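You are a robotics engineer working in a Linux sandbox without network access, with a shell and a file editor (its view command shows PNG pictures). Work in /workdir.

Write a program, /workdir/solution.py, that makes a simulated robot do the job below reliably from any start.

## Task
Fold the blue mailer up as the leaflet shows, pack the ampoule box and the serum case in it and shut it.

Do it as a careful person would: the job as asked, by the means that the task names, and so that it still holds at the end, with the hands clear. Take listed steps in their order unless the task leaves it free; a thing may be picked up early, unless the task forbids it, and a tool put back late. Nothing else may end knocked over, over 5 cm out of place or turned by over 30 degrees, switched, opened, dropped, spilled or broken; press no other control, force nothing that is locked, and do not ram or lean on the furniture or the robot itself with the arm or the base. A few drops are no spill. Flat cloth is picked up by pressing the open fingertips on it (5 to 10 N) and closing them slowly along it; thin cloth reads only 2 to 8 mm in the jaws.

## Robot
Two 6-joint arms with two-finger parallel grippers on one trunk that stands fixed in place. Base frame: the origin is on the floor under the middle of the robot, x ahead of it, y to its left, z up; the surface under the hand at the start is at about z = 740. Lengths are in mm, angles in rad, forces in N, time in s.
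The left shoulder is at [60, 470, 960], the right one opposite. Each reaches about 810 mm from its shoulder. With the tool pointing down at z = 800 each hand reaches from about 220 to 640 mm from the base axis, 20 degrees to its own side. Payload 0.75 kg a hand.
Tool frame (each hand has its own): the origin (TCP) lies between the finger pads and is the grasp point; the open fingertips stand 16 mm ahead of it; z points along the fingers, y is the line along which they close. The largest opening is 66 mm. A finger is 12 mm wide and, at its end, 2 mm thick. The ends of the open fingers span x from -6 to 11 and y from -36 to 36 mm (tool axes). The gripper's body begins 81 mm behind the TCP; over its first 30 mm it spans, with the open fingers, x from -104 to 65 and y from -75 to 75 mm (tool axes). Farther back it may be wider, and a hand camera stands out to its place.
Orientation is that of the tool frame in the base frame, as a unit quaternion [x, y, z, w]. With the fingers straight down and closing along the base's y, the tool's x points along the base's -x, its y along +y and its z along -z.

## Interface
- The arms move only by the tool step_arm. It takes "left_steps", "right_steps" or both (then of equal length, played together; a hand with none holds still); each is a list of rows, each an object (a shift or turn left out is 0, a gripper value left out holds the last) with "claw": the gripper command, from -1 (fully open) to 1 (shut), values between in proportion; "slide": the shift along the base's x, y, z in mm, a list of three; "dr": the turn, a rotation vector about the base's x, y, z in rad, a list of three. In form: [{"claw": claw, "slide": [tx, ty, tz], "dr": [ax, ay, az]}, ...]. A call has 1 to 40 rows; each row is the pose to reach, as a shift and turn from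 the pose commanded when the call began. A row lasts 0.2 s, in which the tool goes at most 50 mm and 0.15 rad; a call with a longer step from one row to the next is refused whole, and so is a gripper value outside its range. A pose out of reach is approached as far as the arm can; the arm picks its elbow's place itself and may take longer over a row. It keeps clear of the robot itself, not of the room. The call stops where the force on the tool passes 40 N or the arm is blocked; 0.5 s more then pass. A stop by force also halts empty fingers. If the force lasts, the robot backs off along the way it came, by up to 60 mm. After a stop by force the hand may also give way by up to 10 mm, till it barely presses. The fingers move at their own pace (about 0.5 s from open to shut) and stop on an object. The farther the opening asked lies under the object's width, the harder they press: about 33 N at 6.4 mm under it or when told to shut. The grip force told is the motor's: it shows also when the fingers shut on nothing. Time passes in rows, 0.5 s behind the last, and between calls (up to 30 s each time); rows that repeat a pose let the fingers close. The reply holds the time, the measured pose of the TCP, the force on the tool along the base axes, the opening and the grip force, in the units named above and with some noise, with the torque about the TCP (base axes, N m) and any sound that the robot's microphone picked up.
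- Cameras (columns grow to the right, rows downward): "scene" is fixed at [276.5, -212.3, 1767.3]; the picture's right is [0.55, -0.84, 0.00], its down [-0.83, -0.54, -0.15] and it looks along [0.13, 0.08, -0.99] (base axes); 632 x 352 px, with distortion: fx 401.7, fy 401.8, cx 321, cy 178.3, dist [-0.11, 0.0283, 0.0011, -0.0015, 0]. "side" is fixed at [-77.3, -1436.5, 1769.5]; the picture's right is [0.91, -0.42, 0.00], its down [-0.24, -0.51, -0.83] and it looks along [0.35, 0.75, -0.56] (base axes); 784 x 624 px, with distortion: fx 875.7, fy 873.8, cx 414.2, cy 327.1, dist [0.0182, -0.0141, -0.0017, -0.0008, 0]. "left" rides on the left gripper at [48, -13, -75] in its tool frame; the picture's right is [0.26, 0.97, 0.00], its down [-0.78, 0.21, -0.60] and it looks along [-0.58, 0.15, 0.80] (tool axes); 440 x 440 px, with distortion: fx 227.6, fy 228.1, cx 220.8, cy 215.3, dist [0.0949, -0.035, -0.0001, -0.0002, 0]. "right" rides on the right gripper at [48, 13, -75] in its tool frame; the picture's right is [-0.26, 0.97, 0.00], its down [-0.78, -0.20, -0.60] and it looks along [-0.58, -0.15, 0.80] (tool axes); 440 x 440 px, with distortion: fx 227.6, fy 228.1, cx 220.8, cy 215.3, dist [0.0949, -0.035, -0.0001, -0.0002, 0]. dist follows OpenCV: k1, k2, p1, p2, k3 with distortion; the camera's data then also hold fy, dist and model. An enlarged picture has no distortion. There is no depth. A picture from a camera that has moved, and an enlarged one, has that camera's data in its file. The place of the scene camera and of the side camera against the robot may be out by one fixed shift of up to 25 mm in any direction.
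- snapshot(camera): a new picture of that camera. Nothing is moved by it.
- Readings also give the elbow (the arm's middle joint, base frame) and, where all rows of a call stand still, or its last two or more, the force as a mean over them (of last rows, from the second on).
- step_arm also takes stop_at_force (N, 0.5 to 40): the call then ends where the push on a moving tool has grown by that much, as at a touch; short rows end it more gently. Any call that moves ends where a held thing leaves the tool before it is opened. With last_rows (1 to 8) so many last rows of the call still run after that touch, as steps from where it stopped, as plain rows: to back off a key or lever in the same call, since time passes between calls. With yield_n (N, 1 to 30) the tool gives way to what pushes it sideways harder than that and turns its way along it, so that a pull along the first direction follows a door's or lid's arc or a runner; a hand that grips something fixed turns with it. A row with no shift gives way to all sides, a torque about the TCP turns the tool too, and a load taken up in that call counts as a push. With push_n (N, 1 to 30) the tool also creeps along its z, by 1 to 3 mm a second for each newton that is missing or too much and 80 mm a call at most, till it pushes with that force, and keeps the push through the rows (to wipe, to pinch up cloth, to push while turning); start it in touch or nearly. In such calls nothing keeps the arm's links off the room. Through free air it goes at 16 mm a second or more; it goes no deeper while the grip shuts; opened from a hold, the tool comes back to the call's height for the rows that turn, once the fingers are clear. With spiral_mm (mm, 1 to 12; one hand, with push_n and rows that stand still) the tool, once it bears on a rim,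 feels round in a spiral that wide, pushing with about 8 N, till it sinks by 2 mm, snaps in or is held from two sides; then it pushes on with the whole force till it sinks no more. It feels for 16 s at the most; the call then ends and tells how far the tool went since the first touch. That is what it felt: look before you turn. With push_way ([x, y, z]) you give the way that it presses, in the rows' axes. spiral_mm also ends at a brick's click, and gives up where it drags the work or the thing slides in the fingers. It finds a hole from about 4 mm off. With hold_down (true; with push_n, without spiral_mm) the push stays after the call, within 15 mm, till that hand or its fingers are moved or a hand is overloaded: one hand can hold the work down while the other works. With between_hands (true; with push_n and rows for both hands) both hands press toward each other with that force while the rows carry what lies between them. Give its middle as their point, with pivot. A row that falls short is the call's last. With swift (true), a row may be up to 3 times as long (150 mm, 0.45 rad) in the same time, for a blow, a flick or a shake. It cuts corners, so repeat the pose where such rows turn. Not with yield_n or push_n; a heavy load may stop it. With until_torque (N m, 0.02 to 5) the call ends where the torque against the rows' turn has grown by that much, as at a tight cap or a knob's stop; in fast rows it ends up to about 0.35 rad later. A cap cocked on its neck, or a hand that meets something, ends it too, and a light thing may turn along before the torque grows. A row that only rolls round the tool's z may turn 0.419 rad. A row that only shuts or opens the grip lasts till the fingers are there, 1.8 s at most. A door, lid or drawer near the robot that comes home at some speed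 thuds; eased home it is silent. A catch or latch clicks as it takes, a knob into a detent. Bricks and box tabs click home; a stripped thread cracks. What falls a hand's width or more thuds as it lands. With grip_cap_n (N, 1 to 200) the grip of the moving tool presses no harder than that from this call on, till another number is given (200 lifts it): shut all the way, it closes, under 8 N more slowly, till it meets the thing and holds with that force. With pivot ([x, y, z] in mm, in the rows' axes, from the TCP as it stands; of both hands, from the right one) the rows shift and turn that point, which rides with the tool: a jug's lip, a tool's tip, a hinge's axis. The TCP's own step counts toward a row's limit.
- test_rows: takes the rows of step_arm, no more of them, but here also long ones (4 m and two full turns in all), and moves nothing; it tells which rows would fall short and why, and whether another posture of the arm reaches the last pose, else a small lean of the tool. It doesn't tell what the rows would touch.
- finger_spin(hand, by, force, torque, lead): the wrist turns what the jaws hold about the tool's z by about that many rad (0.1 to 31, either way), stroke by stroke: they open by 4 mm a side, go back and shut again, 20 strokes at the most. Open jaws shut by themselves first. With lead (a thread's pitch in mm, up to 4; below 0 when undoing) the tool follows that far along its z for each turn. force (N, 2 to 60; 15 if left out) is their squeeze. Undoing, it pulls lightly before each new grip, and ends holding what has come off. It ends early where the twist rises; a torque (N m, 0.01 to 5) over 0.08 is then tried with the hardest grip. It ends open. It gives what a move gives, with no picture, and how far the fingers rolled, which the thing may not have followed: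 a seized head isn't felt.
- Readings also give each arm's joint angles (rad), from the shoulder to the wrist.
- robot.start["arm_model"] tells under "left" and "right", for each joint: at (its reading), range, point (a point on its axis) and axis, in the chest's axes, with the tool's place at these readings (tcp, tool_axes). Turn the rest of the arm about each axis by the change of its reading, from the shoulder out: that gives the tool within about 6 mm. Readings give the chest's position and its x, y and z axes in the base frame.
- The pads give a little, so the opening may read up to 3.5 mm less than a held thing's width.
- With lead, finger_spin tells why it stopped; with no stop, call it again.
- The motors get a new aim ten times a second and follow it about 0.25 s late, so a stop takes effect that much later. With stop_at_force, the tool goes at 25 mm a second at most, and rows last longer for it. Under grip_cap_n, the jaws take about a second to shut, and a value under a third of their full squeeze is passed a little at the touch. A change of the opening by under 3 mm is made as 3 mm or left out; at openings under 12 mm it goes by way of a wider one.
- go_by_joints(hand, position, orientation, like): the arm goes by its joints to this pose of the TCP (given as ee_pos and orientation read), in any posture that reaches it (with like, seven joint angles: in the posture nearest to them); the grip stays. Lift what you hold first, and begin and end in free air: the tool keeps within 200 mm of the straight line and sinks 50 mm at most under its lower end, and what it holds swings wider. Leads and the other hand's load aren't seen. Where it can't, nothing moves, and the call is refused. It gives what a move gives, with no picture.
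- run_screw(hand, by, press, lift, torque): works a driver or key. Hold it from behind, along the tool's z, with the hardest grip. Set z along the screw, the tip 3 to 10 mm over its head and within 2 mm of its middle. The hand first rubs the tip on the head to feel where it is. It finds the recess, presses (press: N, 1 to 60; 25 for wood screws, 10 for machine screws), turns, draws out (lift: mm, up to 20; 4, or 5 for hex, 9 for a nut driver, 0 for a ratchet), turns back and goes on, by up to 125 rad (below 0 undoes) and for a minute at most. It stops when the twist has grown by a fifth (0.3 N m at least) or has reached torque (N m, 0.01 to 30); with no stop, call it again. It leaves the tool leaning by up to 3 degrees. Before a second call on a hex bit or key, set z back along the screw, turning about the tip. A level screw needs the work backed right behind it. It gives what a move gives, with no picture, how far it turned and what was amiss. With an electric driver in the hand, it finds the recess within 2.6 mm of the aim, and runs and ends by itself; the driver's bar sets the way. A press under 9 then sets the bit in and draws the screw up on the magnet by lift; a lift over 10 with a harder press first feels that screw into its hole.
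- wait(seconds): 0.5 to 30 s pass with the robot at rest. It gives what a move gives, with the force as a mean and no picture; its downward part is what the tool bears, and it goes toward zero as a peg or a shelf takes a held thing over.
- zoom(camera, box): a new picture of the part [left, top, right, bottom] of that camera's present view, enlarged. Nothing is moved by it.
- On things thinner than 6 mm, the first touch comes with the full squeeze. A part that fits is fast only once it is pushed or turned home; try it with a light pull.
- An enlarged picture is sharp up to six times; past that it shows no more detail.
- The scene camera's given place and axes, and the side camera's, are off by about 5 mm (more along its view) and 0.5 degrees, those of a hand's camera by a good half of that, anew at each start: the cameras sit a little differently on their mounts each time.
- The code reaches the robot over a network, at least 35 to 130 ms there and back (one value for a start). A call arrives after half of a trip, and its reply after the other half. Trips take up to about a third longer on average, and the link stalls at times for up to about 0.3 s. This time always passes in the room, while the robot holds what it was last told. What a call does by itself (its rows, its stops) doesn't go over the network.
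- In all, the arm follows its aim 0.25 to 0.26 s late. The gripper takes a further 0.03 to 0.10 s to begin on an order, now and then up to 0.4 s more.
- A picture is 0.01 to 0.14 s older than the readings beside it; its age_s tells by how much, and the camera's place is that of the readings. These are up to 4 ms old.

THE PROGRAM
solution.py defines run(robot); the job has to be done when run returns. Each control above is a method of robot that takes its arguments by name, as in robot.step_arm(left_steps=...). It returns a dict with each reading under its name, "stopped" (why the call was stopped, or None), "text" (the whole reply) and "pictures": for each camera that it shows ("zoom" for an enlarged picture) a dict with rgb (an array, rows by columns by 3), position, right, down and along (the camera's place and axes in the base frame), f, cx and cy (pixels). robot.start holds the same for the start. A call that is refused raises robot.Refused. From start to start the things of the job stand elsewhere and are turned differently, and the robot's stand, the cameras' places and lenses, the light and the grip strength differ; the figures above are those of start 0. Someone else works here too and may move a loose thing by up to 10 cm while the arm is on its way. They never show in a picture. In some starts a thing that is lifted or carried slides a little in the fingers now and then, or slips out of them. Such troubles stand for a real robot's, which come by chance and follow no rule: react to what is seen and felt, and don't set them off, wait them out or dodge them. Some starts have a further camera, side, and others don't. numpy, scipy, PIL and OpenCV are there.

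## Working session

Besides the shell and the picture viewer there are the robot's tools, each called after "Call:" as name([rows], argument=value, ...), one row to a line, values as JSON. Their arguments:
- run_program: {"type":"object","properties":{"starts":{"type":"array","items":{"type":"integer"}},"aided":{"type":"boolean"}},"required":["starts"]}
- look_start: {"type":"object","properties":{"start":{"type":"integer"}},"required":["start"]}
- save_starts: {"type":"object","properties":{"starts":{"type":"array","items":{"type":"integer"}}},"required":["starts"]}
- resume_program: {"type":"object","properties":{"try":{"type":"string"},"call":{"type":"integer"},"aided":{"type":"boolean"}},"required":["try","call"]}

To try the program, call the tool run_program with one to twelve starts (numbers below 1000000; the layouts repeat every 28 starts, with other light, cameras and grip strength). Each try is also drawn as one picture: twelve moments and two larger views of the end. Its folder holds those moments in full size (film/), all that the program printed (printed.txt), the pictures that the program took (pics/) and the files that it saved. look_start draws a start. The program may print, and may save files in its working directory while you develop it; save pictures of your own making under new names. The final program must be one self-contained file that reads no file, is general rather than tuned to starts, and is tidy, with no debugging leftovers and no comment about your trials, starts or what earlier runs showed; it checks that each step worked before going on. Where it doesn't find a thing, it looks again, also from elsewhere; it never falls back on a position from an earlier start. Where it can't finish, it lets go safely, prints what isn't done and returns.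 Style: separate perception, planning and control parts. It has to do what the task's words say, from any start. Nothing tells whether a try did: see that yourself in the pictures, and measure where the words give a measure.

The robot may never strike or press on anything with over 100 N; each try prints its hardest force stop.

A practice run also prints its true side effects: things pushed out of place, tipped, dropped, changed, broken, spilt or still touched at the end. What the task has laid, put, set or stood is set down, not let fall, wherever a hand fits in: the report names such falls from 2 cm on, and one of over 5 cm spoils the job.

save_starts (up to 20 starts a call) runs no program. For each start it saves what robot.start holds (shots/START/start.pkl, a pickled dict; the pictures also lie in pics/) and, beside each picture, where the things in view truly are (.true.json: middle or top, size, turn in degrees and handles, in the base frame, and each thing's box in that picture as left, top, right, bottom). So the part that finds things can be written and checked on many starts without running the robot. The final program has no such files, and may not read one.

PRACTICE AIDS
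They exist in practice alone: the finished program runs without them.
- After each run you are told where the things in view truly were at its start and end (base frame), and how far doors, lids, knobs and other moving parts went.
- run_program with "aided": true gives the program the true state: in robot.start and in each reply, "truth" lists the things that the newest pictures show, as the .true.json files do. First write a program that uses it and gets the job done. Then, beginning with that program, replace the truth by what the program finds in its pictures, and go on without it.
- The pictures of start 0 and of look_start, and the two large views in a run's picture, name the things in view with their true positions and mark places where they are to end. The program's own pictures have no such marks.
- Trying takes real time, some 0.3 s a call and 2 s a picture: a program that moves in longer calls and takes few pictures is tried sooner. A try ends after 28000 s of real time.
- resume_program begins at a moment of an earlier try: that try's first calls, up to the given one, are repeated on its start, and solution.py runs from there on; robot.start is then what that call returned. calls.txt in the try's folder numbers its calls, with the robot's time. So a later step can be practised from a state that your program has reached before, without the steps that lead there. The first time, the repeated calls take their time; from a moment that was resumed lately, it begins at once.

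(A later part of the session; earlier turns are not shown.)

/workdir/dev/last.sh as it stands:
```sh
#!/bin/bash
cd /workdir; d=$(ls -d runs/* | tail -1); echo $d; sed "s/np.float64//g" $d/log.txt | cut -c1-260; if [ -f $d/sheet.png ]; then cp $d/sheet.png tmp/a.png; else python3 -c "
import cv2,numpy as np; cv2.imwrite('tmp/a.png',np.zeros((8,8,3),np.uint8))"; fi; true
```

```bash
cd /workdir; ls dev; cat dev/e34.py
```

```text
base.py
dbg.py
dp.py
dry.py
e1.py
e10.py
e11.py
e12.py
e13.py
e14.py
e15.py
e16.py
e17.py
e18.py
e19.py
e2.py
e20.py
e21.py
e22.py
e23.py
e24.py
e25.py
e26.py
e27.py
e28.py
e29.py
e3.py
e30.py
e31.py
e32.py
e33.py
e34.py
e4.py
e5.py
e6.py
e7.py
e8.py
e9.py
job.py
last.sh
lib1.py
mk.py
mk.sh
model.py
off.py
parts.txt
plan.py
rig.py
see.py
t1.py
t2.py
t3.py
t4.py
t5.py
t6.py
t7.py
t8.py
def retrue(rig, **fake):
    if 'Fake' in globals(): rig.sight.mailer = rig.sight.mailer.folded({k.replace('_', ' '): v for k, v in fake.items()})
    else: state(rig); rig.sight.mailer = Mailer(true_frame(rig), {**rig.sight.mailer.angles, **angles(rig)})
def main(robot):
    rig = make_rig(robot); retrue(rig)
    brace(rig, 'right'); retrue(rig); rep(rig, 'right'); mark(rig, 'braced')
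    fold_tuck(rig, 'left'); retrue(rig, tuck=60)
    P = fold_wing(rig, 'left'); see(rig, 'left wing', (0, 40, 120), 150); leave_wing(rig, 'left', P); retrue(rig, left_wing=85)
    release(rig, 'right'); brace(rig, 'left'); retrue(rig); rep(rig, 'left')
    P = fold_wing(rig, 'right'); see(rig, 'right wing', (0, 40, 120), 150); leave_wing(rig, 'right', P); retrue(rig, right_wing=85); mark(rig, 'wings')
    shut(rig, 'right')
    release(rig, 'left'); rig.robot.wait(seconds=20); see(rig, 'end', (0, 0, 60), 110)
```

```bash
cd /workdir/dev; cat job.py
```

```text
MIRROR = np.diag([-1.0, 1.0, 1.0])
XAXIS, YAXIS = np.eye(3)[:2]
def other(h): return HANDS[h == 'left']
class Bench:
    """Poses written for the right side of the mailer; for the left hand they are mirrored."""
    def __init__(self, rig, h):
        self.rig, self.h = rig, h
        self.M = MIRROR if h == 'left' else np.eye(3)
    def pose(self, R, tip, side=0.0):
        R = self.M @ R @ np.diag([1, self.M[0, 0], 1])
        return self.rig.sight.mailer.T @ frame(R, self.M @ np.asarray(tip, float) - R @ [2.5, side * self.M[0, 0], 16])
    def vec(self, v):
        return self.rig.sight.mailer.T[:3, :3] @ self.M @ np.asarray(v, float)
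    def angle(self, name):
        A = self.rig.sight.mailer.angles
        return A[name] if name in A else A[self.h + ' ' + name]
    def run(self, poses, claw=None, push=None, **opts):
        if CHECK:
            for T in poses[::max(1, len(poses) // 4)] + poses[-1:]: pass
        r = self.rig.play({self.h: self.rig.rows(self.h, poses, claw, push)}, **opts)
        if r: print('   STOP', r[:80])
CHECK = False
def observe(rig, tag='', slack=5, shot=None):
    state(rig, tag); rig.sight.mailer = rig.sight.mailer.folded(angles(rig)); track(rig, slack)
    if shot is not None: look(rig, apply(rig.sight.mailer.T, shot[:3]), shot[3], tag)
def press(rig, h, X, Y, azs, tilts, F=15, op=66, roll=180, z=3.5, inward=0.0):
    B = Bench(rig, h)
    def T(az, tilt):
        R = R_of(180 + az, tilt, roll)
        return B.pose(R, np.array([X, Y, z]) - R @ [5.5 * np.sign(-R[2, 0]), 0, 0])
    az, tilt = max(((a, t) for t in tilts for a in azs), key=lambda k: min(1, ease(h, [T(*k)], NEAR)))
    T = T(az, tilt); print('   press', h, X, Y, 'az', az, 'tilt', tilt, clear(rig.sight.mailer, T, op))
    goto(rig, h, shifted(T, -T[:3, 2] * 40 + UP * 110), claw=claw(op))
    rig.move(h, shifted(T, 12 * UP), 20); rig.learn(h)
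    B.run([shifted(T, 6 * UP), T, T, T, T], push=np.outer([0, 0, 0.3, 0.7, 1], B.vec([-inward * F, 0, -F])))
    return T
def pin_base(rig, h, X=30, op=44, F=15):
    B = Bench(rig, h); R = rot(XAXIS, rad(10)) @ orient(XAXIS, 0); T = B.pose(R, np.array([X, -5, 3.5]) + R @ [5.5, 0, 0])
    goto(rig, h, shifted(T, UP * 120), claw=claw(op)); rig.move(h, shifted(T, 12 * UP), 20); rig.learn(h)
    B.run([shifted(T, 6 * UP), T, T, T, T], push=np.outer([0, 0, 0.3, 0.7, 1], -UP * F))
    print('   pin', clear(rig.sight.mailer.folded({'back': 90, 'front': 90}), T, op), rig.force(h))
    return T
def pry(rig, h, E, n, r, top, flip, names):
    B = Bench(rig, h); n = unit(n); E = np.array(E, float)
    R = orient(n * flip, -9 * flip)
    P = lambda a, out, dz=0: B.pose(R, E + n * ((r + out) * math.cos(rad(a)) - r) + UP * (1.5 + dz + (r + out) * math.sin(rad(a))), 33 * flip)
    goto(rig, h, P(0, 15, 80), claw=-1)
    for k in range(3):
        for cap, A in ((4, [2, 4]), (5, np.linspace(3, top, 9))):
            rig.move(h, P(0, 6, 10), 15, claw=-1, hold=2); rig.learn(h)
            B.run([P(0, 4, 4), P(0, 4, 0), P(0, 4, -1.5), P(0, 4, -1.5)], push=np.outer([0, 0, .5, 1], -UP * 2))
            B.run([P(0, 3, -1.5)] * 5, claw=claw(44), push=-B.vec(n) * 1.5 - UP * 3, grip_cap_n=cap); o0 = rig.now[h + '_opening']
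            B.run([P(a, 2) for a in A], push=-B.vec(n) * 2.5); o1 = rig.now[h + '_opening']
            if cap == 5: state(rig, 'lift op %.1f -> %.1f' % (o0, o1))
            rig.move(h, P(A[-1], 10), 3, claw=-1, hold=2)
        state(rig, '   rest')
        if sum(angles(rig)[k] for k in names) > 7: break
    rig.move(h, P(A[-1], 15, 40), grip_cap_n=200)
def carry(rig, h, A, B):
    """A, B: (x, y, yaw) of the item's middle"""
    def grip(p, near):
        C = [frame(axes(-UP, rot(UP, rad(p[2] + s)) @ XAXIS), [p[0], p[1], 740 + 16 + 3]) for s in (90, -90)]
        return min(C, key=lambda T: abs(posture(h, T, NEAR)[5] - near) if posture(h, T, NEAR) is not None else 9)
    a = grip(A, 0); b = grip(B, posture(h, a, NEAR)[5])
    goto(rig, h, shifted(a, UP * 70), claw=-1); rig.move(h, shifted(a, UP * 25), 15); rig.learn(h); rig.move(h, a, 10)
    rig.move(h, a, claw=claw(46), hold=4); print('   grip', rig.now[h + '_opening'])
    rig.move(h, [shifted(a, UP * 60), shifted(b, UP * 60), shifted(b, UP * 8)], 20); rig.move(h, b, 4); rig.move(h, b, claw=-1, hold=3); rig.move(h, shifted(b, UP * 90))

def s_clear(rig):
    t = TRUTH['ampoule box']; carry(rig, 'left', [*t['centre'][:2], t['yaw']], [555, 245, 45])
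    observe(rig); slide(rig, 322, -70); observe(rig, 'slid')
def s_inner(rig):
    for h in HANDS:
        press(rig, other(h), 55, 0, (0, -15, 15), (20, 28, 12, 36)); observe(rig)
        pry(rig, h, [221.6, 0, 0], XAXIS, 63, 48, 1, [h + ' inner', h + ' top'])
        release(rig, other(h)); park(rig, other(h))
def s_wing(rig):
    h = 'right'; B = Bench(rig, h)
    press(rig, 'left', 45, 190, (0, -15, -30), (20, 28, 36, 44)); observe(rig)
    pry(rig, h, [134.8, 192, 0], XAXIS, 53, 31, 1, ['right wing'])
    goto(rig, h, B.pose(R_W0, [160, 192, 60], 33), claw=-1); rig.move(h, B.pose(R_W0, [148, 192, 8], 33), 15); rig.learn(h)
    rig.move(h, [B.pose(R_W0, [140, 192, 2.5], 33), B.pose(R_W0, [100, 192, 2.5], 33)], 5)
    release(rig, 'left')
    press(rig, 'left', 60, -35, (-25, -10, -40), (20, 28, 12), op=50); observe(rig)
    Q = lambda a: wingpose(rig, a)
    rig.move(h, [Q(a) for a in [1, 2, 3, 4, 6, 8, 10, 12, *range(15, 97, 4), *range(90, 24, -6)]]); rig.move(h, shifted(Q(28), B.vec([90, 0, 30]))); observe(rig, 'sweep 1')
    release(rig, 'left'); park(rig, h)
def s_front(rig):
    h = 'right'; B = Bench(rig, h)
    H = press(rig, 'left', 25, 25, (0, -10), (44,), op=30, F=18)
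    drag(rig, 'left', H, 380, -60, 18); observe(rig, 'dragged', 8)
    pry(rig, h, [30, -121, 0], -YAXIS, 62, 39, -1, ['front'])
    c = Crease(rig, [80, -59, 1.5], [0, -1, 0], 1); r = 62
    rig.move(h, [c.pose([80, -130, 30], 9), c.pose([80, -128, 10], 9)], 15); rig.learn(h)
    rig.move(h, c.pose([80, -123, 1], 9), 5)
    A = np.arange(10, 60, 5)
    B.run([c.pose(c.at(a, r) - UP * 9, 9) for a in A], push=[-c.MR @ c.out * np.interp(a, [35, 60], [3, 1]) for a in A])
    P = lambda a: c.pose(c.at(a, 48, 2.5), 9)
    rig.move(h, [P(a) for a in (75, 90, 105)], 8)
    A = np.arange(110, 141, 5)
    B.run([P(a) for a in A], push=[c.MR @ c.radial(a + 90) * 3 for a in A]); state(rig, 'over')
    rig.move(h, [P(a) for a in range(130, 59, -10)] + [c.pose([80, -95, 45], 9), c.pose([80, -95, 120], 9)], 15); observe(rig, 'rest')
    release(rig, 'left')
def s_back(rig):
    h = 'right'; B = Bench(rig, h); Q = lambda a: wingpose(rig, a)
    press(rig, 'left', 182, -10, (0, -15, 15), (32, 38, 26), op=50); observe(rig)
    a0 = int(B.angle('back')) - 12
    goto(rig, h, shifted(Q(a0), B.vec([90, 0, 30])), claw=-1); rig.move(h, Q(a0), 15)
    rig.move(h, [Q(a) for a in range(a0, 143, 4)]); state(rig, 'sweep 2')
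    rig.move(h, [Q(a) for a in range(136, 55, -6)]); rig.move(h, shifted(Q(58), B.vec([90, 0, 30]))); observe(rig, 'rest', shot=(0, 30, 60, 220))
def R_of(az, tilt, roll):
    d = dirn(az, tilt); return rot(d, rad(roll)) @ axes(d, [math.cos(rad(az + 270)), math.sin(rad(az + 270)), 0])
def fit(rig, loose, tag='', slack=3, shot=None, cams=('scene',)):
    state(rig, tag); rig.sight.mailer = rig.sight.mailer.folded(angles(rig)); track(rig, slack, loose, cams)
    if shot is not None: look(rig, apply(rig.sight.mailer.T, shot[:3]), shot[3], tag)
def ear_path(B, wall, a, top=152):
    sy = 1 if wall == 'back' else -1; out = []
    for e in [-25, -10, *np.linspace(5, top, 14)]:
        r, s = np.interp(e, [100, 150], [38, 32]), np.interp(e, [-25, 0, 100], [46, 40, 30])
        R = R_of(np.interp(e, [0, 90, 150], [175, 175, 168] if wall == 'back' else [178, 184, 195]), np.interp(e, [-12, 60, 130], [52, 57, 59]), 180)
        out.append((e, B.pose(R, on('right %s ear' % wall, {wall: a, 'right %s ear' % wall: e}, [89.8 + r, sy * (59 + s), -2]))))
    return out
def fold_ears(rig, h):
    B = Bench(rig, h)
    for wall in ('back', 'front'):
        path = ear_path(B, wall, B.angle(wall)); name = '%s %s ear' % (h, wall)
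        if 'Fake' in globals():
            for e, T in path[::3]: print('     ', name, round(e), clear(rig.sight.mailer.folded({name: max(e, 0)}), T, 0), '%.1f' % ease(h, [T], NEAR))
        path = [T for _, T in path]
        goto(rig, h, shifted(path[0], B.vec([50, 0, 25])), claw=1); rig.move(h, path[0], 20); rig.learn(h)
        rig.move(h, path); state(rig, name)
        rig.move(h, path[:7:-1] + [shifted(path[8], -path[8][:3, 2] * 80)]); fit(rig, {name: 8, wall: 8}, 'rest')
def chamfer(wall, w, e):
    return on('right %s ear' % wall, {wall: w, 'right %s ear' % wall: e}, [89.8 + 45, (59 + 49.9) * (1 if wall == 'back' else -1), 1.5])
def gpose(B, Pb, Pf):
    """both fingers' lower inner edges on the two points"""
    op = min(66, np.linalg.norm(Pb - Pf) - 5); y = unit(Pb - Pf)
    R = axes(np.cross(y, np.cross(dirn(180, 70.5), y)), -y)
    return B.pose(R, Pb - R @ [5.5 + 8.9, -2.5, -25], -op / 2), op
def cinch(rig, h, F=12, top=92, e1=100):
    B = Bench(rig, h); wb, wf, eb, ef = (B.angle(n) for n in ('back', 'front', 'back ear', 'front ear'))
    Pf = chamfer('front', wf, ef); w1 = next(w for w in np.arange(wb, 95) if np.linalg.norm(chamfer('back', w, eb) - Pf) < 71)
    def one(w, lift, dz=0):
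        Pb = chamfer('back', w, eb) + UP * dz; d = Pf - chamfer('back', w1, eb); d[2] = Pf[2] + lift + dz - Pb[2]
        return gpose(B, Pb, Pb + unit(d) * 71)[0]
    goto(rig, h, shifted(one(wb, 11, 45), B.vec([30, 0, 0])), claw=-1); rig.move(h, one(wb, 11, 10), 15); rig.learn(h)
    B.run([one(wb, 11, dz) for dz in (5, 0, 0, 0)], push=np.outer([0, 1, 3, 4], -UP)); yield 'hook'
    B.run([one(w, 11) for w in np.linspace(wb, w1, 8)], push=-UP * 4); yield 'drag'
    B.run([one(w1, l) for l in (7, 3, 0, -1, -1)], push=np.outer([4, 4, 5, 6, 7], -UP)); yield 'both'
    t = np.linspace(0, 1, 9)[1:]
    G = [gpose(B, chamfer('back', w1 + (top - w1) * k, eb + (e1 - eb) * k), chamfer('front', wf + (top - wf) * k, ef + (e1 - ef) * k)) for k in t]
    B.run([g[0] for g in G], claw=[claw(g[1]) for g in G], push=np.outer(7 + (F - 7) * t, -UP)); yield 'cinched'
class Side:
    def __init__(self, rig, h, flip=1):
        self.B, self.rig, self.h, self.flip = Bench(rig, h), rig, h, flip
        self.c = Crease(rig, [93.2, 0, 1.5], [1, 0, 0], 1)
    def pose(self, tip, tilt, side, lean=0):
        return self.B.pose(rot(XAXIS, rad(lean)) @ orient(XAXIS * self.flip, -tilt * self.flip), tip, side * self.flip)
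    def A(self, a, b, tilt, lean, out=0):
        c = self.c
        return self.pose((chain(c, a, b, 60.5) + c.radial(270 - tilt) * 12 if a + b < 115 else chain(c, a, b, 48)) + XAXIS * out, tilt, 33, lean)
    def Bp(self, a, b, t, op=66, n=2.5, lean=14):
        return self.pose(chain(self.c, a, b, 45, n), t, -op / 2, lean)
    def now(self):
        return self.B.angle('outer'), self.B.angle('inner') + self.B.angle('top')
def roll_a(rig, h, Y=-18):
    s = Side(rig, h); c = s.c; B = s.B; shot = (-SIDE[h] * 100, 0, 50, 130)
    def P(a, b, t, out=0, up=0):
        tip = chain(c, a, b, 48, 1.5 + max(0, 12 * math.sin(rad(90 - t - a - b)))) + [out, Y, up]; tip[2] = max(tip[2], 2)
        return B.pose(rot(UP, rad(-5)) @ orient(XAXIS, -t), tip, 33)
    goto(rig, h, P(0, 8, 52, 40, 60), claw=-1); rig.move(h, P(0, 8, 52, 25, 10), 15); rig.learn(h)
    rig.move(h, [P(0, 8, 52, 18), P(0, 8, 52)], 5)
    for keys in ([(0, 8, 52), (10, 22, 52), (20, 32, 52), (35, 50, 52)], [(35, 50, 52), (55, 62, 52), (75, 75, 52), (90, 90, 52), (91, 100, 51)]):
        B.run([P(*k) for k in dense(keys, 5)]); see(rig, 'A %d %d' % keys[-1][:2], shot[:3], 110); rep(rig, h, '', -33 * SIDE[h])
    rig.move(h, [P(90, 90, 52, 0, 10), P(70, 70, 52, 10, 10), P(50, 50, 52, 25, 10), P(40, 40, 52, 70, 10)], 15); fit(rig, {'back': 8, 'front': 8}, 'rest', shot=shot)

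def roll_b(rig, h):
    s = Side(rig, h); B = s.Bp; shot = lambda t: see(rig, t, (-SIDE[h] * 90, 0, 45), 90)
    goto(rig, h, shifted(B(52, 55, 8), s.B.vec([110, -20, 30])))
    rig.move(h, [shifted(B(52, 55, 8, n=25), UP * 20), B(52, 55, 8, n=12)], 15, claw=-1); rig.learn(h)
    rig.move(h, [B(*k) for k in dense([(52, 55, 8), (60, 65, 8), (75, 80, 8), (90, 100, 8), (90, 120, 5), (90, 140, 0)])], 15); shot('B140')
    O = [36, 32, 28, 24, 20, 16, 12, 8, 4, 0, 0, 0]
    s.B.run([B(90, 140, 0, o) for o in (60, 52, 45, 40)] + [s.pose([96, 0, 28], 0, max(o, 9) / 2, 14) for o in O], claw=[claw(o) for o in [60, 52, 45, 40] + O], push=-UP * 2); state(rig, 'squeezed')
    for z, F in ((26, 8), (24, 14), (22, 20)):
        s.B.run([s.pose([96, 0, z], 0, 4.5, 14)] * 3, push=-UP * F); print('   grip', rig.now[h + '_finger_force'], rig.now[h + '_opening']); state(rig)
    rig.move(h, s.pose([96, 0, 26], 0, 4, 14), claw=claw(30), hold=3)
    rig.move(h, s.pose([96, 0, 85], 0, 4, 14), 20); shot('rolled')
def wall_top(rig, h, F=18):
    return press(rig, h, 87, -20, (-10,), (30, 24), F=F, op=36, z=66)
def item_grip(c, yaw, lean=14):
    R = rot(UP, rad(yaw)) @ rot(XAXIS, rad(lean)) @ orient(XAXIS, 0)
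    return frame(R, np.array(c) - R @ [2.5, 0, 16] - UP * 4)
def pack(rig, h, t, X, nudge_to=None):
    M = rig.sight.mailer.T; yaw = deg(math.atan2(M[1, 0], M[0, 0])); B = Bench(rig, h)
    b = item_grip(apply(M, [X, 4, 12]), yaw)
    a = max((item_grip([*t['centre'][:2], 749], t['yaw'] + s) for s in (90, -90)), key=lambda T: min(1, ease(h, [T, shifted(T, UP * 110)], NEAR)))
    goto(rig, h, shifted(a, UP * 70), claw=-1); rig.move(h, shifted(a, UP * 25), 15); rig.learn(h); rig.move(h, a, 10)
    rig.move(h, a, claw=claw(46), hold=4); op = rig.now[h + '_opening']; print('   grip', op, rig.now[h + '_finger_force'])
    rig.move(h, shifted(a, UP * 110), 20)
    goto(rig, h, shifted(b, B.vec([170, -30, 100]))); rig.move(h, [shifted(b, UP * 95), shifted(b, UP * 70)], 20); rig.learn(h)
    print('   ', clear(rig.sight.mailer, b, 57))
    rig.move(h, shifted(b, UP * 8), 15); rig.move(h, b, 4); rig.move(h, b, claw=claw(op + 7), hold=3); rig.move(h, shifted(b, UP * 40), 10)
    rig.move(h, [shifted(b, UP * 95), shifted(b, B.vec([170, -30, 100]))], 25)
def shove(rig, x0, x1):
    h = 'right'; s = Side(rig, h); P = lambda x, z: s.pose([x, 4, z], 8, 0, 14)
    goto(rig, h, P(190, 110), claw=1); rig.move(h, [P(x0 + 15, 100), P(x0 + 15, 30)], 20); rig.learn(h)
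    rig.move(h, [P(x0 + 12, 11), P(x1 + 5.5, 11), P(x0 + 15, 14)], 5); rig.move(h, [P(x0 + 15, 100), P(190, 110)], 25)
def seat(rig, h, F=20):
    s = Side(rig, h); P = lambda z: s.pose([87, 0, z], 0, 0, 14)
    goto(rig, h, shifted(P(110), s.B.vec([110, -20, 0])), claw=1); rig.move(h, [P(100), P(75)], 20); rig.learn(h)
    s.B.run([P(70), P(66), P(66), P(66), P(66), P(66)], push=np.outer([0, 0, .3, .7, 1, 1], -UP * F)); rep(rig, h, 'top'); state(rig, 'seat')
    rig.move(h, [P(70), P(100), shifted(P(110), s.B.vec([110, -20, 0]))], 25)
def lid_at(B, name, p, **ang):
    return on(name, {'back': B.angle('back'), 'lid': B.angle('lid'), **{k.replace('wing', 'right wing'): v for k, v in ang.items()}}, p)
R_WING = R_of(180, 72, 180)
def fold_tuck(rig, h, top=112):
    B = Bench(rig, h); lean = B.angle('back') + B.angle('lid') - 90
    P = lambda t, out=0: B.pose(rot(XAXIS, rad(t + lean)) @ R_of(180, 88, 0), lid_at(B, 'tuck', [58 + out, 234.9 + 30, 1.5], tuck=t))
    goto(rig, h, P(0, 110), claw=claw(36)); rig.move(h, P(0, 25), 25); rig.learn(h); rig.move(h, P(0), 10); rig.move(h, P(0), claw=1, hold=3); print('   pinch', rig.now[h + '_opening'], rig.now[h + '_finger_force'])
    B.run([P(t) for t in np.linspace(5, 55, 8)]); state(rig, 'tuck')
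    B.run([P(t) for t in np.linspace(60, top, 8)]); see(rig, 'tuck', (0, 40, 150), 130)
    B.run([P(t) for t in np.linspace(top, top * 0.55, 8)]); rig.move(h, rig.target(h), claw=claw(30), hold=2); rig.move(h, P(top * 0.55, 100), 20); state(rig, 'rest')
def brace(rig, h, F=17):
    return press(rig, h, 90, -18, (-4,), (48,), F=F, op=56, z=65, inward=0.33)
def break_wing(rig, h):
    B = Bench(rig, h); R = R_of(142, 28, 180); side = np.sign(R[1, 1])
    P = lambda op, d=(0, 0, 0): B.pose(R, lid_at(B, 'right wing', [85, 190, 3.5], wing=0) + d, -side * op / 2)
    goto(rig, h, P(66, (90, -22, 10)), claw=-1); rig.move(h, [P(66, (50, -18, 0)), P(66, (0, -5, 0))], 20); rig.learn(h)
    O = [66, 50, 35, 25, 18, 12, 7, 3, 3]
    B.run([P(o) for o in O], claw=[claw(o) for o in O]); see(rig, 'broken', (-SIDE[h] * 80, 40, 120), 130)
    B.run([P(o) for o in (20, 40, 66)], claw=[claw(o) for o in (20, 40, 66)]); rig.move(h, [P(66, (0, -8, 0)), P(66, (80, -30, 10))], 20); state(rig, 'rest')
def fold_wing(rig, h, tight=0):
    B = Bench(rig, h); side = np.sign(R_WING[1, 1])
    P = lambda w, op=66: B.pose(R_WING, lid_at(B, 'right wing', [81.6 + np.interp(w, [60, 120], [42, 36]), np.interp(w, [60, 120], [181, 188]), -2], wing=w), -side * op / 2)
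    goto(rig, h, shifted(P(-45), B.vec([80, 0, 20])), claw=-1); rig.move(h, P(-45), 20); rig.learn(h)
    B.run([P(w) for w in np.linspace(-35, 45, 9)]); state(rig, 'wing'); B.run([P(w) for w in np.linspace(55, 135, 9)]); state(rig, 'wing')
    K = [(135, 54), (138, 42), (145, 30), (155, 21), (165, 14), (170, 10)]
    B.run([P(*k) for k in K] + [P(*K[-1])] * 3, claw=[claw(k[1]) for k in K] + [claw(tight)] * 3); state(rig, 'squeezed'); print('   grip', rig.now[h + '_opening'], rig.now[h + '_finger_force'])
    return P
def leave_wing(rig, h, P):
    B = Bench(rig, h)
    B.run([P(160, 30), P(140, 50), P(120), P(100), P(85), P(70)], claw=[claw(30), claw(50), -1, -1, -1, -1]); rig.move(h, shifted(P(70), B.vec([90, 0, 20])), 25)
def shut(rig, h, r=26, t1=116, X=20):
    B = Bench(rig, h); R = R_of(180, 15, 0); side = np.sign(R[1, 1]); t0 = B.angle('tuck')
    def G(f, t):
        front = lid_at(B, 'tuck', [X, 234.9 + r, -1], lid=f, tuck=t)
        a, b = (lid_at(B, 'lid', [X, y, -1], lid=f) for y in (120, 230))
        rear = a + (b - a) * (front[2] - a[2]) / (b[2] - a[2])
        op = np.clip(rear[1] - front[1] - 2, 20, 66) if t > 80 else 50
        return B.pose(R, front + [0, 1, 0], -side * op / 2), op
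    T, op = G(0, t0); goto(rig, h, shifted(T, B.vec([60, 15, 50])), claw=claw(50)); rig.move(h, shifted(T, B.vec([0, 0, 30])), 20); rig.learn(h)
    for keys in ([(0, t0), (5, 85), (12, t1)], [(12, t1), (25, t1), (35, t1)], [(35, t1), (45, t1), (55, t1)], [(55, t1), (60, t1), (66, t1 - 4)]):
        g = [G(*k) for k in dense(keys, 3)]; B.run([k[0] for k in g], claw=[claw(k[1]) for k in g]); see(rig, 'lid %d op %d' % (keys[-1][0], g[-1][1]), (0, 0, 80), 130)
    rear = apply(inv(rig.sight.mailer.T) @ g[-1][0], [2.5, side * g[-1][1] / 2, 16]); d = np.linalg.norm((rear - lid_at(B, 'lid', [X, 120, 1.5]))[1:])
    P = lambda f: B.pose(R, lid_at(B, 'lid', [X, 120 + d, -1], lid=f), side * 33)
    B.run([P(f) for f in (66, 67, 68)], claw=[claw(k) for k in np.linspace(g[-1][1], 66, 3)])
    B.run([P(f) for f in np.linspace(70, 90, 8)]); see(rig, 'down', (0, 0, 60), 110)
    B.run([P(90)] * 4, push=-UP * 6); see(rig, 'pressed', (0, 0, 60), 110)
    rig.move(h, [P(88), P(60)], 5); see(rig, 'free', (0, 0, 60), 110)
```

Call:
resume_program(try="049_start1", call=621, aided=true)

```text
start 1: the program ran to its end; ended at 904 s after 157 calls; force stops 0; side effects: trial box flap is still touched; picture: runs/052_start1/film.png
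truly, at the start (base frame, mm): blue mailer middle [380.0, -159.0, 741.0], turned -94.0 degrees; ampoule box middle [359.0, 198.0, 749.0], turned 43.0 degrees; blue mailer inside top [384.0, -160.0, 743.0], turned -94.0 degrees; serum case middle [412.0, -496.0, 749.0], turned 93.0 degrees; blue mailer left inner wall middle [392.0, 31.0, 741.0], turned to 0.0 degrees (shut 90.0, open 0.0); blue mailer left wall top middle [390.0, -2.0, 741.0], turned to 0.0 degrees (shut 90.0, open 0.0); blue mailer left outer wall middle [388.0, -36.0, 741.0], turned to -0.0 degrees (shut 90.0, open 0.0); blue mailer left front ear middle [299.0, -38.0, 741.0], turned to -0.0 degrees (shut 90.0, open 0.0); blue mailer right inner wall middle [367.0, -350.0, 741.0], turned to 0.0 degrees (shut 90.0, open 0.0); blue mailer right wall top middle [369.0, -317.0, 741.0], turned to 0.0 degrees (shut 90.0, open 0.0); blue mailer left back ear middle [475.0, -49.0, 741.0], turned to 0.0 degrees (shut 90.0, open 0.0); blue mailer right outer wall middle [372.0, -283.0, 741.0], turned to -0.0 degrees (shut 90.0, open 0.0); blue mailer right back ear middle [460.0, -281.0, 741.0], turned to 0.0 degrees (shut 90.0, open 0.0); blue mailer right front ear middle [284.0, -269.0, 741.0], turned to -0.0 degrees (shut 90.0, open 0.0); blue mailer front wall middle [291.0, -154.0, 741.0], turned to 0.0 degrees (shut 90.0, open 0.0); blue mailer back wall middle [469.0, -165.0, 741.0], turned to -0.0 degrees (shut 90.0, open 0.0)
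truly, at the end (base frame, mm): blue mailer middle [362.0, -46.0, 741.0], turned -82.0 degrees; ampoule box middle [359.0, -4.0, 752.0], turned -173.0 degrees; serum case middle [371.0, -75.0, 752.0], turned -171.0 degrees; blue mailer tuck flap middle [300.0, -55.0, 835.0], turned to 71.4 degrees (shut 90.0, open 0.0); blue mailer lid middle [370.0, -44.0, 829.0], turned to 63.0 degrees (shut 90.0, open 0.0); blue mailer right lid wing middle [371.0, -125.0, 809.0], turned to 94.7 degrees (shut 90.0, open 0.0); blue mailer front wall middle [304.0, -54.0, 772.0], turned to 90.7 degrees (shut 90.0, open 0.0); blue mailer right wall top middle [375.0, -135.0, 802.0], turned to 91.5 degrees (shut 90.0, open 0.0); blue mailer left lid wing middle [361.0, 55.0, 841.0], turned to -36.6 degrees (shut 90.0, open 0.0); blue mailer right inner wall middle [375.0, -131.0, 772.0], turned to 87.8 degrees (shut 90.0, open 0.0); blue mailer right outer wall middle [376.0, -138.0, 772.0], turned to 89.6 degrees (shut 90.0, open 0.0); blue mailer back wall middle [421.0, -37.0, 772.0], turned to 90.1 degrees (shut 90.0, open 0.0); blue mailer left wall top middle [349.0, 44.0, 802.0], turned to 94.3 degrees (shut 90.0, open 0.0); blue mailer left inner wall middle [350.0, 40.0, 772.0], turned to 85.0 degrees (shut 90.0, open 0.0); blue mailer left outer wall middle [349.0, 47.0, 772.0], turned to 89.6 degrees (shut 90.0, open 0.0); scrap tray middle [360.0, 410.0, 755.0], turned -90.0 degrees
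truly, parts that move: blue mailer left inner wall turns from 90 (shut) to 0 (open) degrees: 0 at the start, 0 to 96.9 on the way, 85 at the end; blue mailer left wall top turns from 90 (shut) to 0 (open) degrees: 0 at the start, 0 to 95.3 on the way, 94.3 at the end; blue mailer left outer wall turns from 90 (shut) to 0 (open) degrees: -0 at the start, -0 to 89.8 on the way, 89.6 at the end; blue mailer left front ear turns from 90 (shut) to 0 (open) degrees: -0 at the start, -0 to 89.6 on the way, 89.5 at the end; blue mailer right inner wall turns from 90 (shut) to 0 (open) degrees: 0 at the start, 0 to 98.1 on the way, 87.8 at the end; blue mailer right wall top turns from 90 (shut) to 0 (open) degrees: 0 at the start, 0 to 93.1 on the way, 91.5 at the end; blue mailer left back ear turns from 90 (shut) to 0 (open) degrees: 0 at the start, 0 to 89.6 on the way, 89.5 at the end; blue mailer right outer wall turns from 90 (shut) to 0 (open) degrees: -0 at the start, -0 to 90.4 on the way, 89.6 at the end
```

```bash
cd /workdir; dev/last.sh | sed -E 's/ (LBE|RBE|LFE|RFE|LOW|ROW|LIW|RIW|LWT|RWT|FW)=[0-9]+//g'
```

```text
runs/052_start1
[] t=772 ([372.0, -54.0, 741.0], -90.0, 0) BW=89 RLW=13
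   press right 90 -18 az -4 tilt 48 body:RW 12
[] t=782 ([372.0, -54.0, 741.0], -90.0, 0) BW=89 RLW=13
   r tip [ 84.7 -17.5  70.4] aim [ 90.  -28.4  52.4] F [ 1.7  4.4 20.7] q 1.58 0.64 -2.36 op 56.5  
MARK braced 635
   pinch 2.0 23.2
[tuck] t=794 ([372.0, -54.0, 742.0], -90.0, 0) BW=89 L=1 RLW=13 TF=51
[tuck] t=797 ([372.0, -54.0, 742.0], -90.0, 0) BW=89 LLW=-11 RLW=13 TF=110
[rest] t=802 ([372.0, -54.0, 741.0], -90.0, 0) BW=89 LLW=-1 RLW=13 TF=57
[] t=802 ([372.0, -54.0, 741.0], -90.0, 0) BW=89 LLW=-1 RLW=13 TF=57
[wing] t=814 ([369.0, -52.0, 742.0], -88.0, 1) LLW=20 L=6 RLW=13
[wing] t=817 ([353.0, -45.0, 742.0], -79.0, 0) BW=91 LLW=9 L=5 RLW=13 TF=57
[squeezed] t=819 ([353.0, -51.0, 744.0], -79.0, 1) BW=91 LLW=22 L=2 RLW=13 TF=57
   grip 0.0 16.4
[left wing] t=819 ([353.0, -51.0, 744.0], -79.0, 1) BW=91 LLW=22 L=2 RLW=13 TF=57
[] t=824 ([349.0, -50.0, 742.0], -77.0, 0) BW=91 LLW=8 L=2 RLW=13 TF=56
   press left 90 -18 az -4 tilt 48 body:LW 11
[] t=832 ([347.0, -51.0, 742.0], -77.0, 1) BW=91 LLW=9 L=1 RLW=13 TF=56
   l tip [-85.5 -16.2  68.3] aim [-97.5 -20.5  47.3] F [ 3.6  0.6 17. ] q 2.28 0.30 -2.53 op 56.2  
[wing] t=841 ([345.0, -51.0, 744.0], -78.0, 2) BW=91 LLW=8 L=6 RLW=33
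[wing] t=844 ([342.0, -47.0, 745.0], -79.0, 2) LLW=9 L=-2 RLW=116 TF=56
[squeezed] t=846 ([342.0, -47.0, 746.0], -79.0, 3) LLW=10 RLW=172 TF=56
   grip 4.5 22.8
[right wing] t=846 ([342.0, -47.0, 746.0], -79.0, 3) LLW=10 RLW=172 TF=56
[] t=851 ([341.0, -46.0, 744.0], -79.0, 2) BW=90 LLW=9 RLW=95 TF=56
MARK wings 726
[lid 12 op 25] t=864 ([341.0, -45.0, 741.0], -79.0, 0) BW=90 LLW=9 L=12 RLW=95 TF=103
[lid 35 op 30] t=866 ([341.0, -44.0, 741.0], -79.0, 0) BW=91 LLW=-26 L=29 RLW=95 TF=100
[lid 55 op 44] t=869 ([341.0, -44.0, 741.0], -79.0, 0) LLW=-56 L=52 RLW=95 TF=104
[lid 66 op 65] t=872 ([341.0, -44.0, 741.0], -79.0, 0) LLW=-63 L=66 RLW=95 TF=94
[down] t=876 ([341.0, -44.0, 741.0], -79.0, 0) LLW=-66 L=69 RLW=95 TF=93
[pressed] t=878 ([342.0, -44.0, 741.0], -79.0, 0) LLW=-66 L=70 RLW=95 TF=92
[free] t=880 ([342.0, -44.0, 741.0], -79.0, 0) LLW=-65 L=70 RLW=95 TF=87
[end] t=883 ([362.0, -46.0, 741.0], -82.0, 0) BW=90 LLW=-37 L=63 RLW=95 TF=71
```

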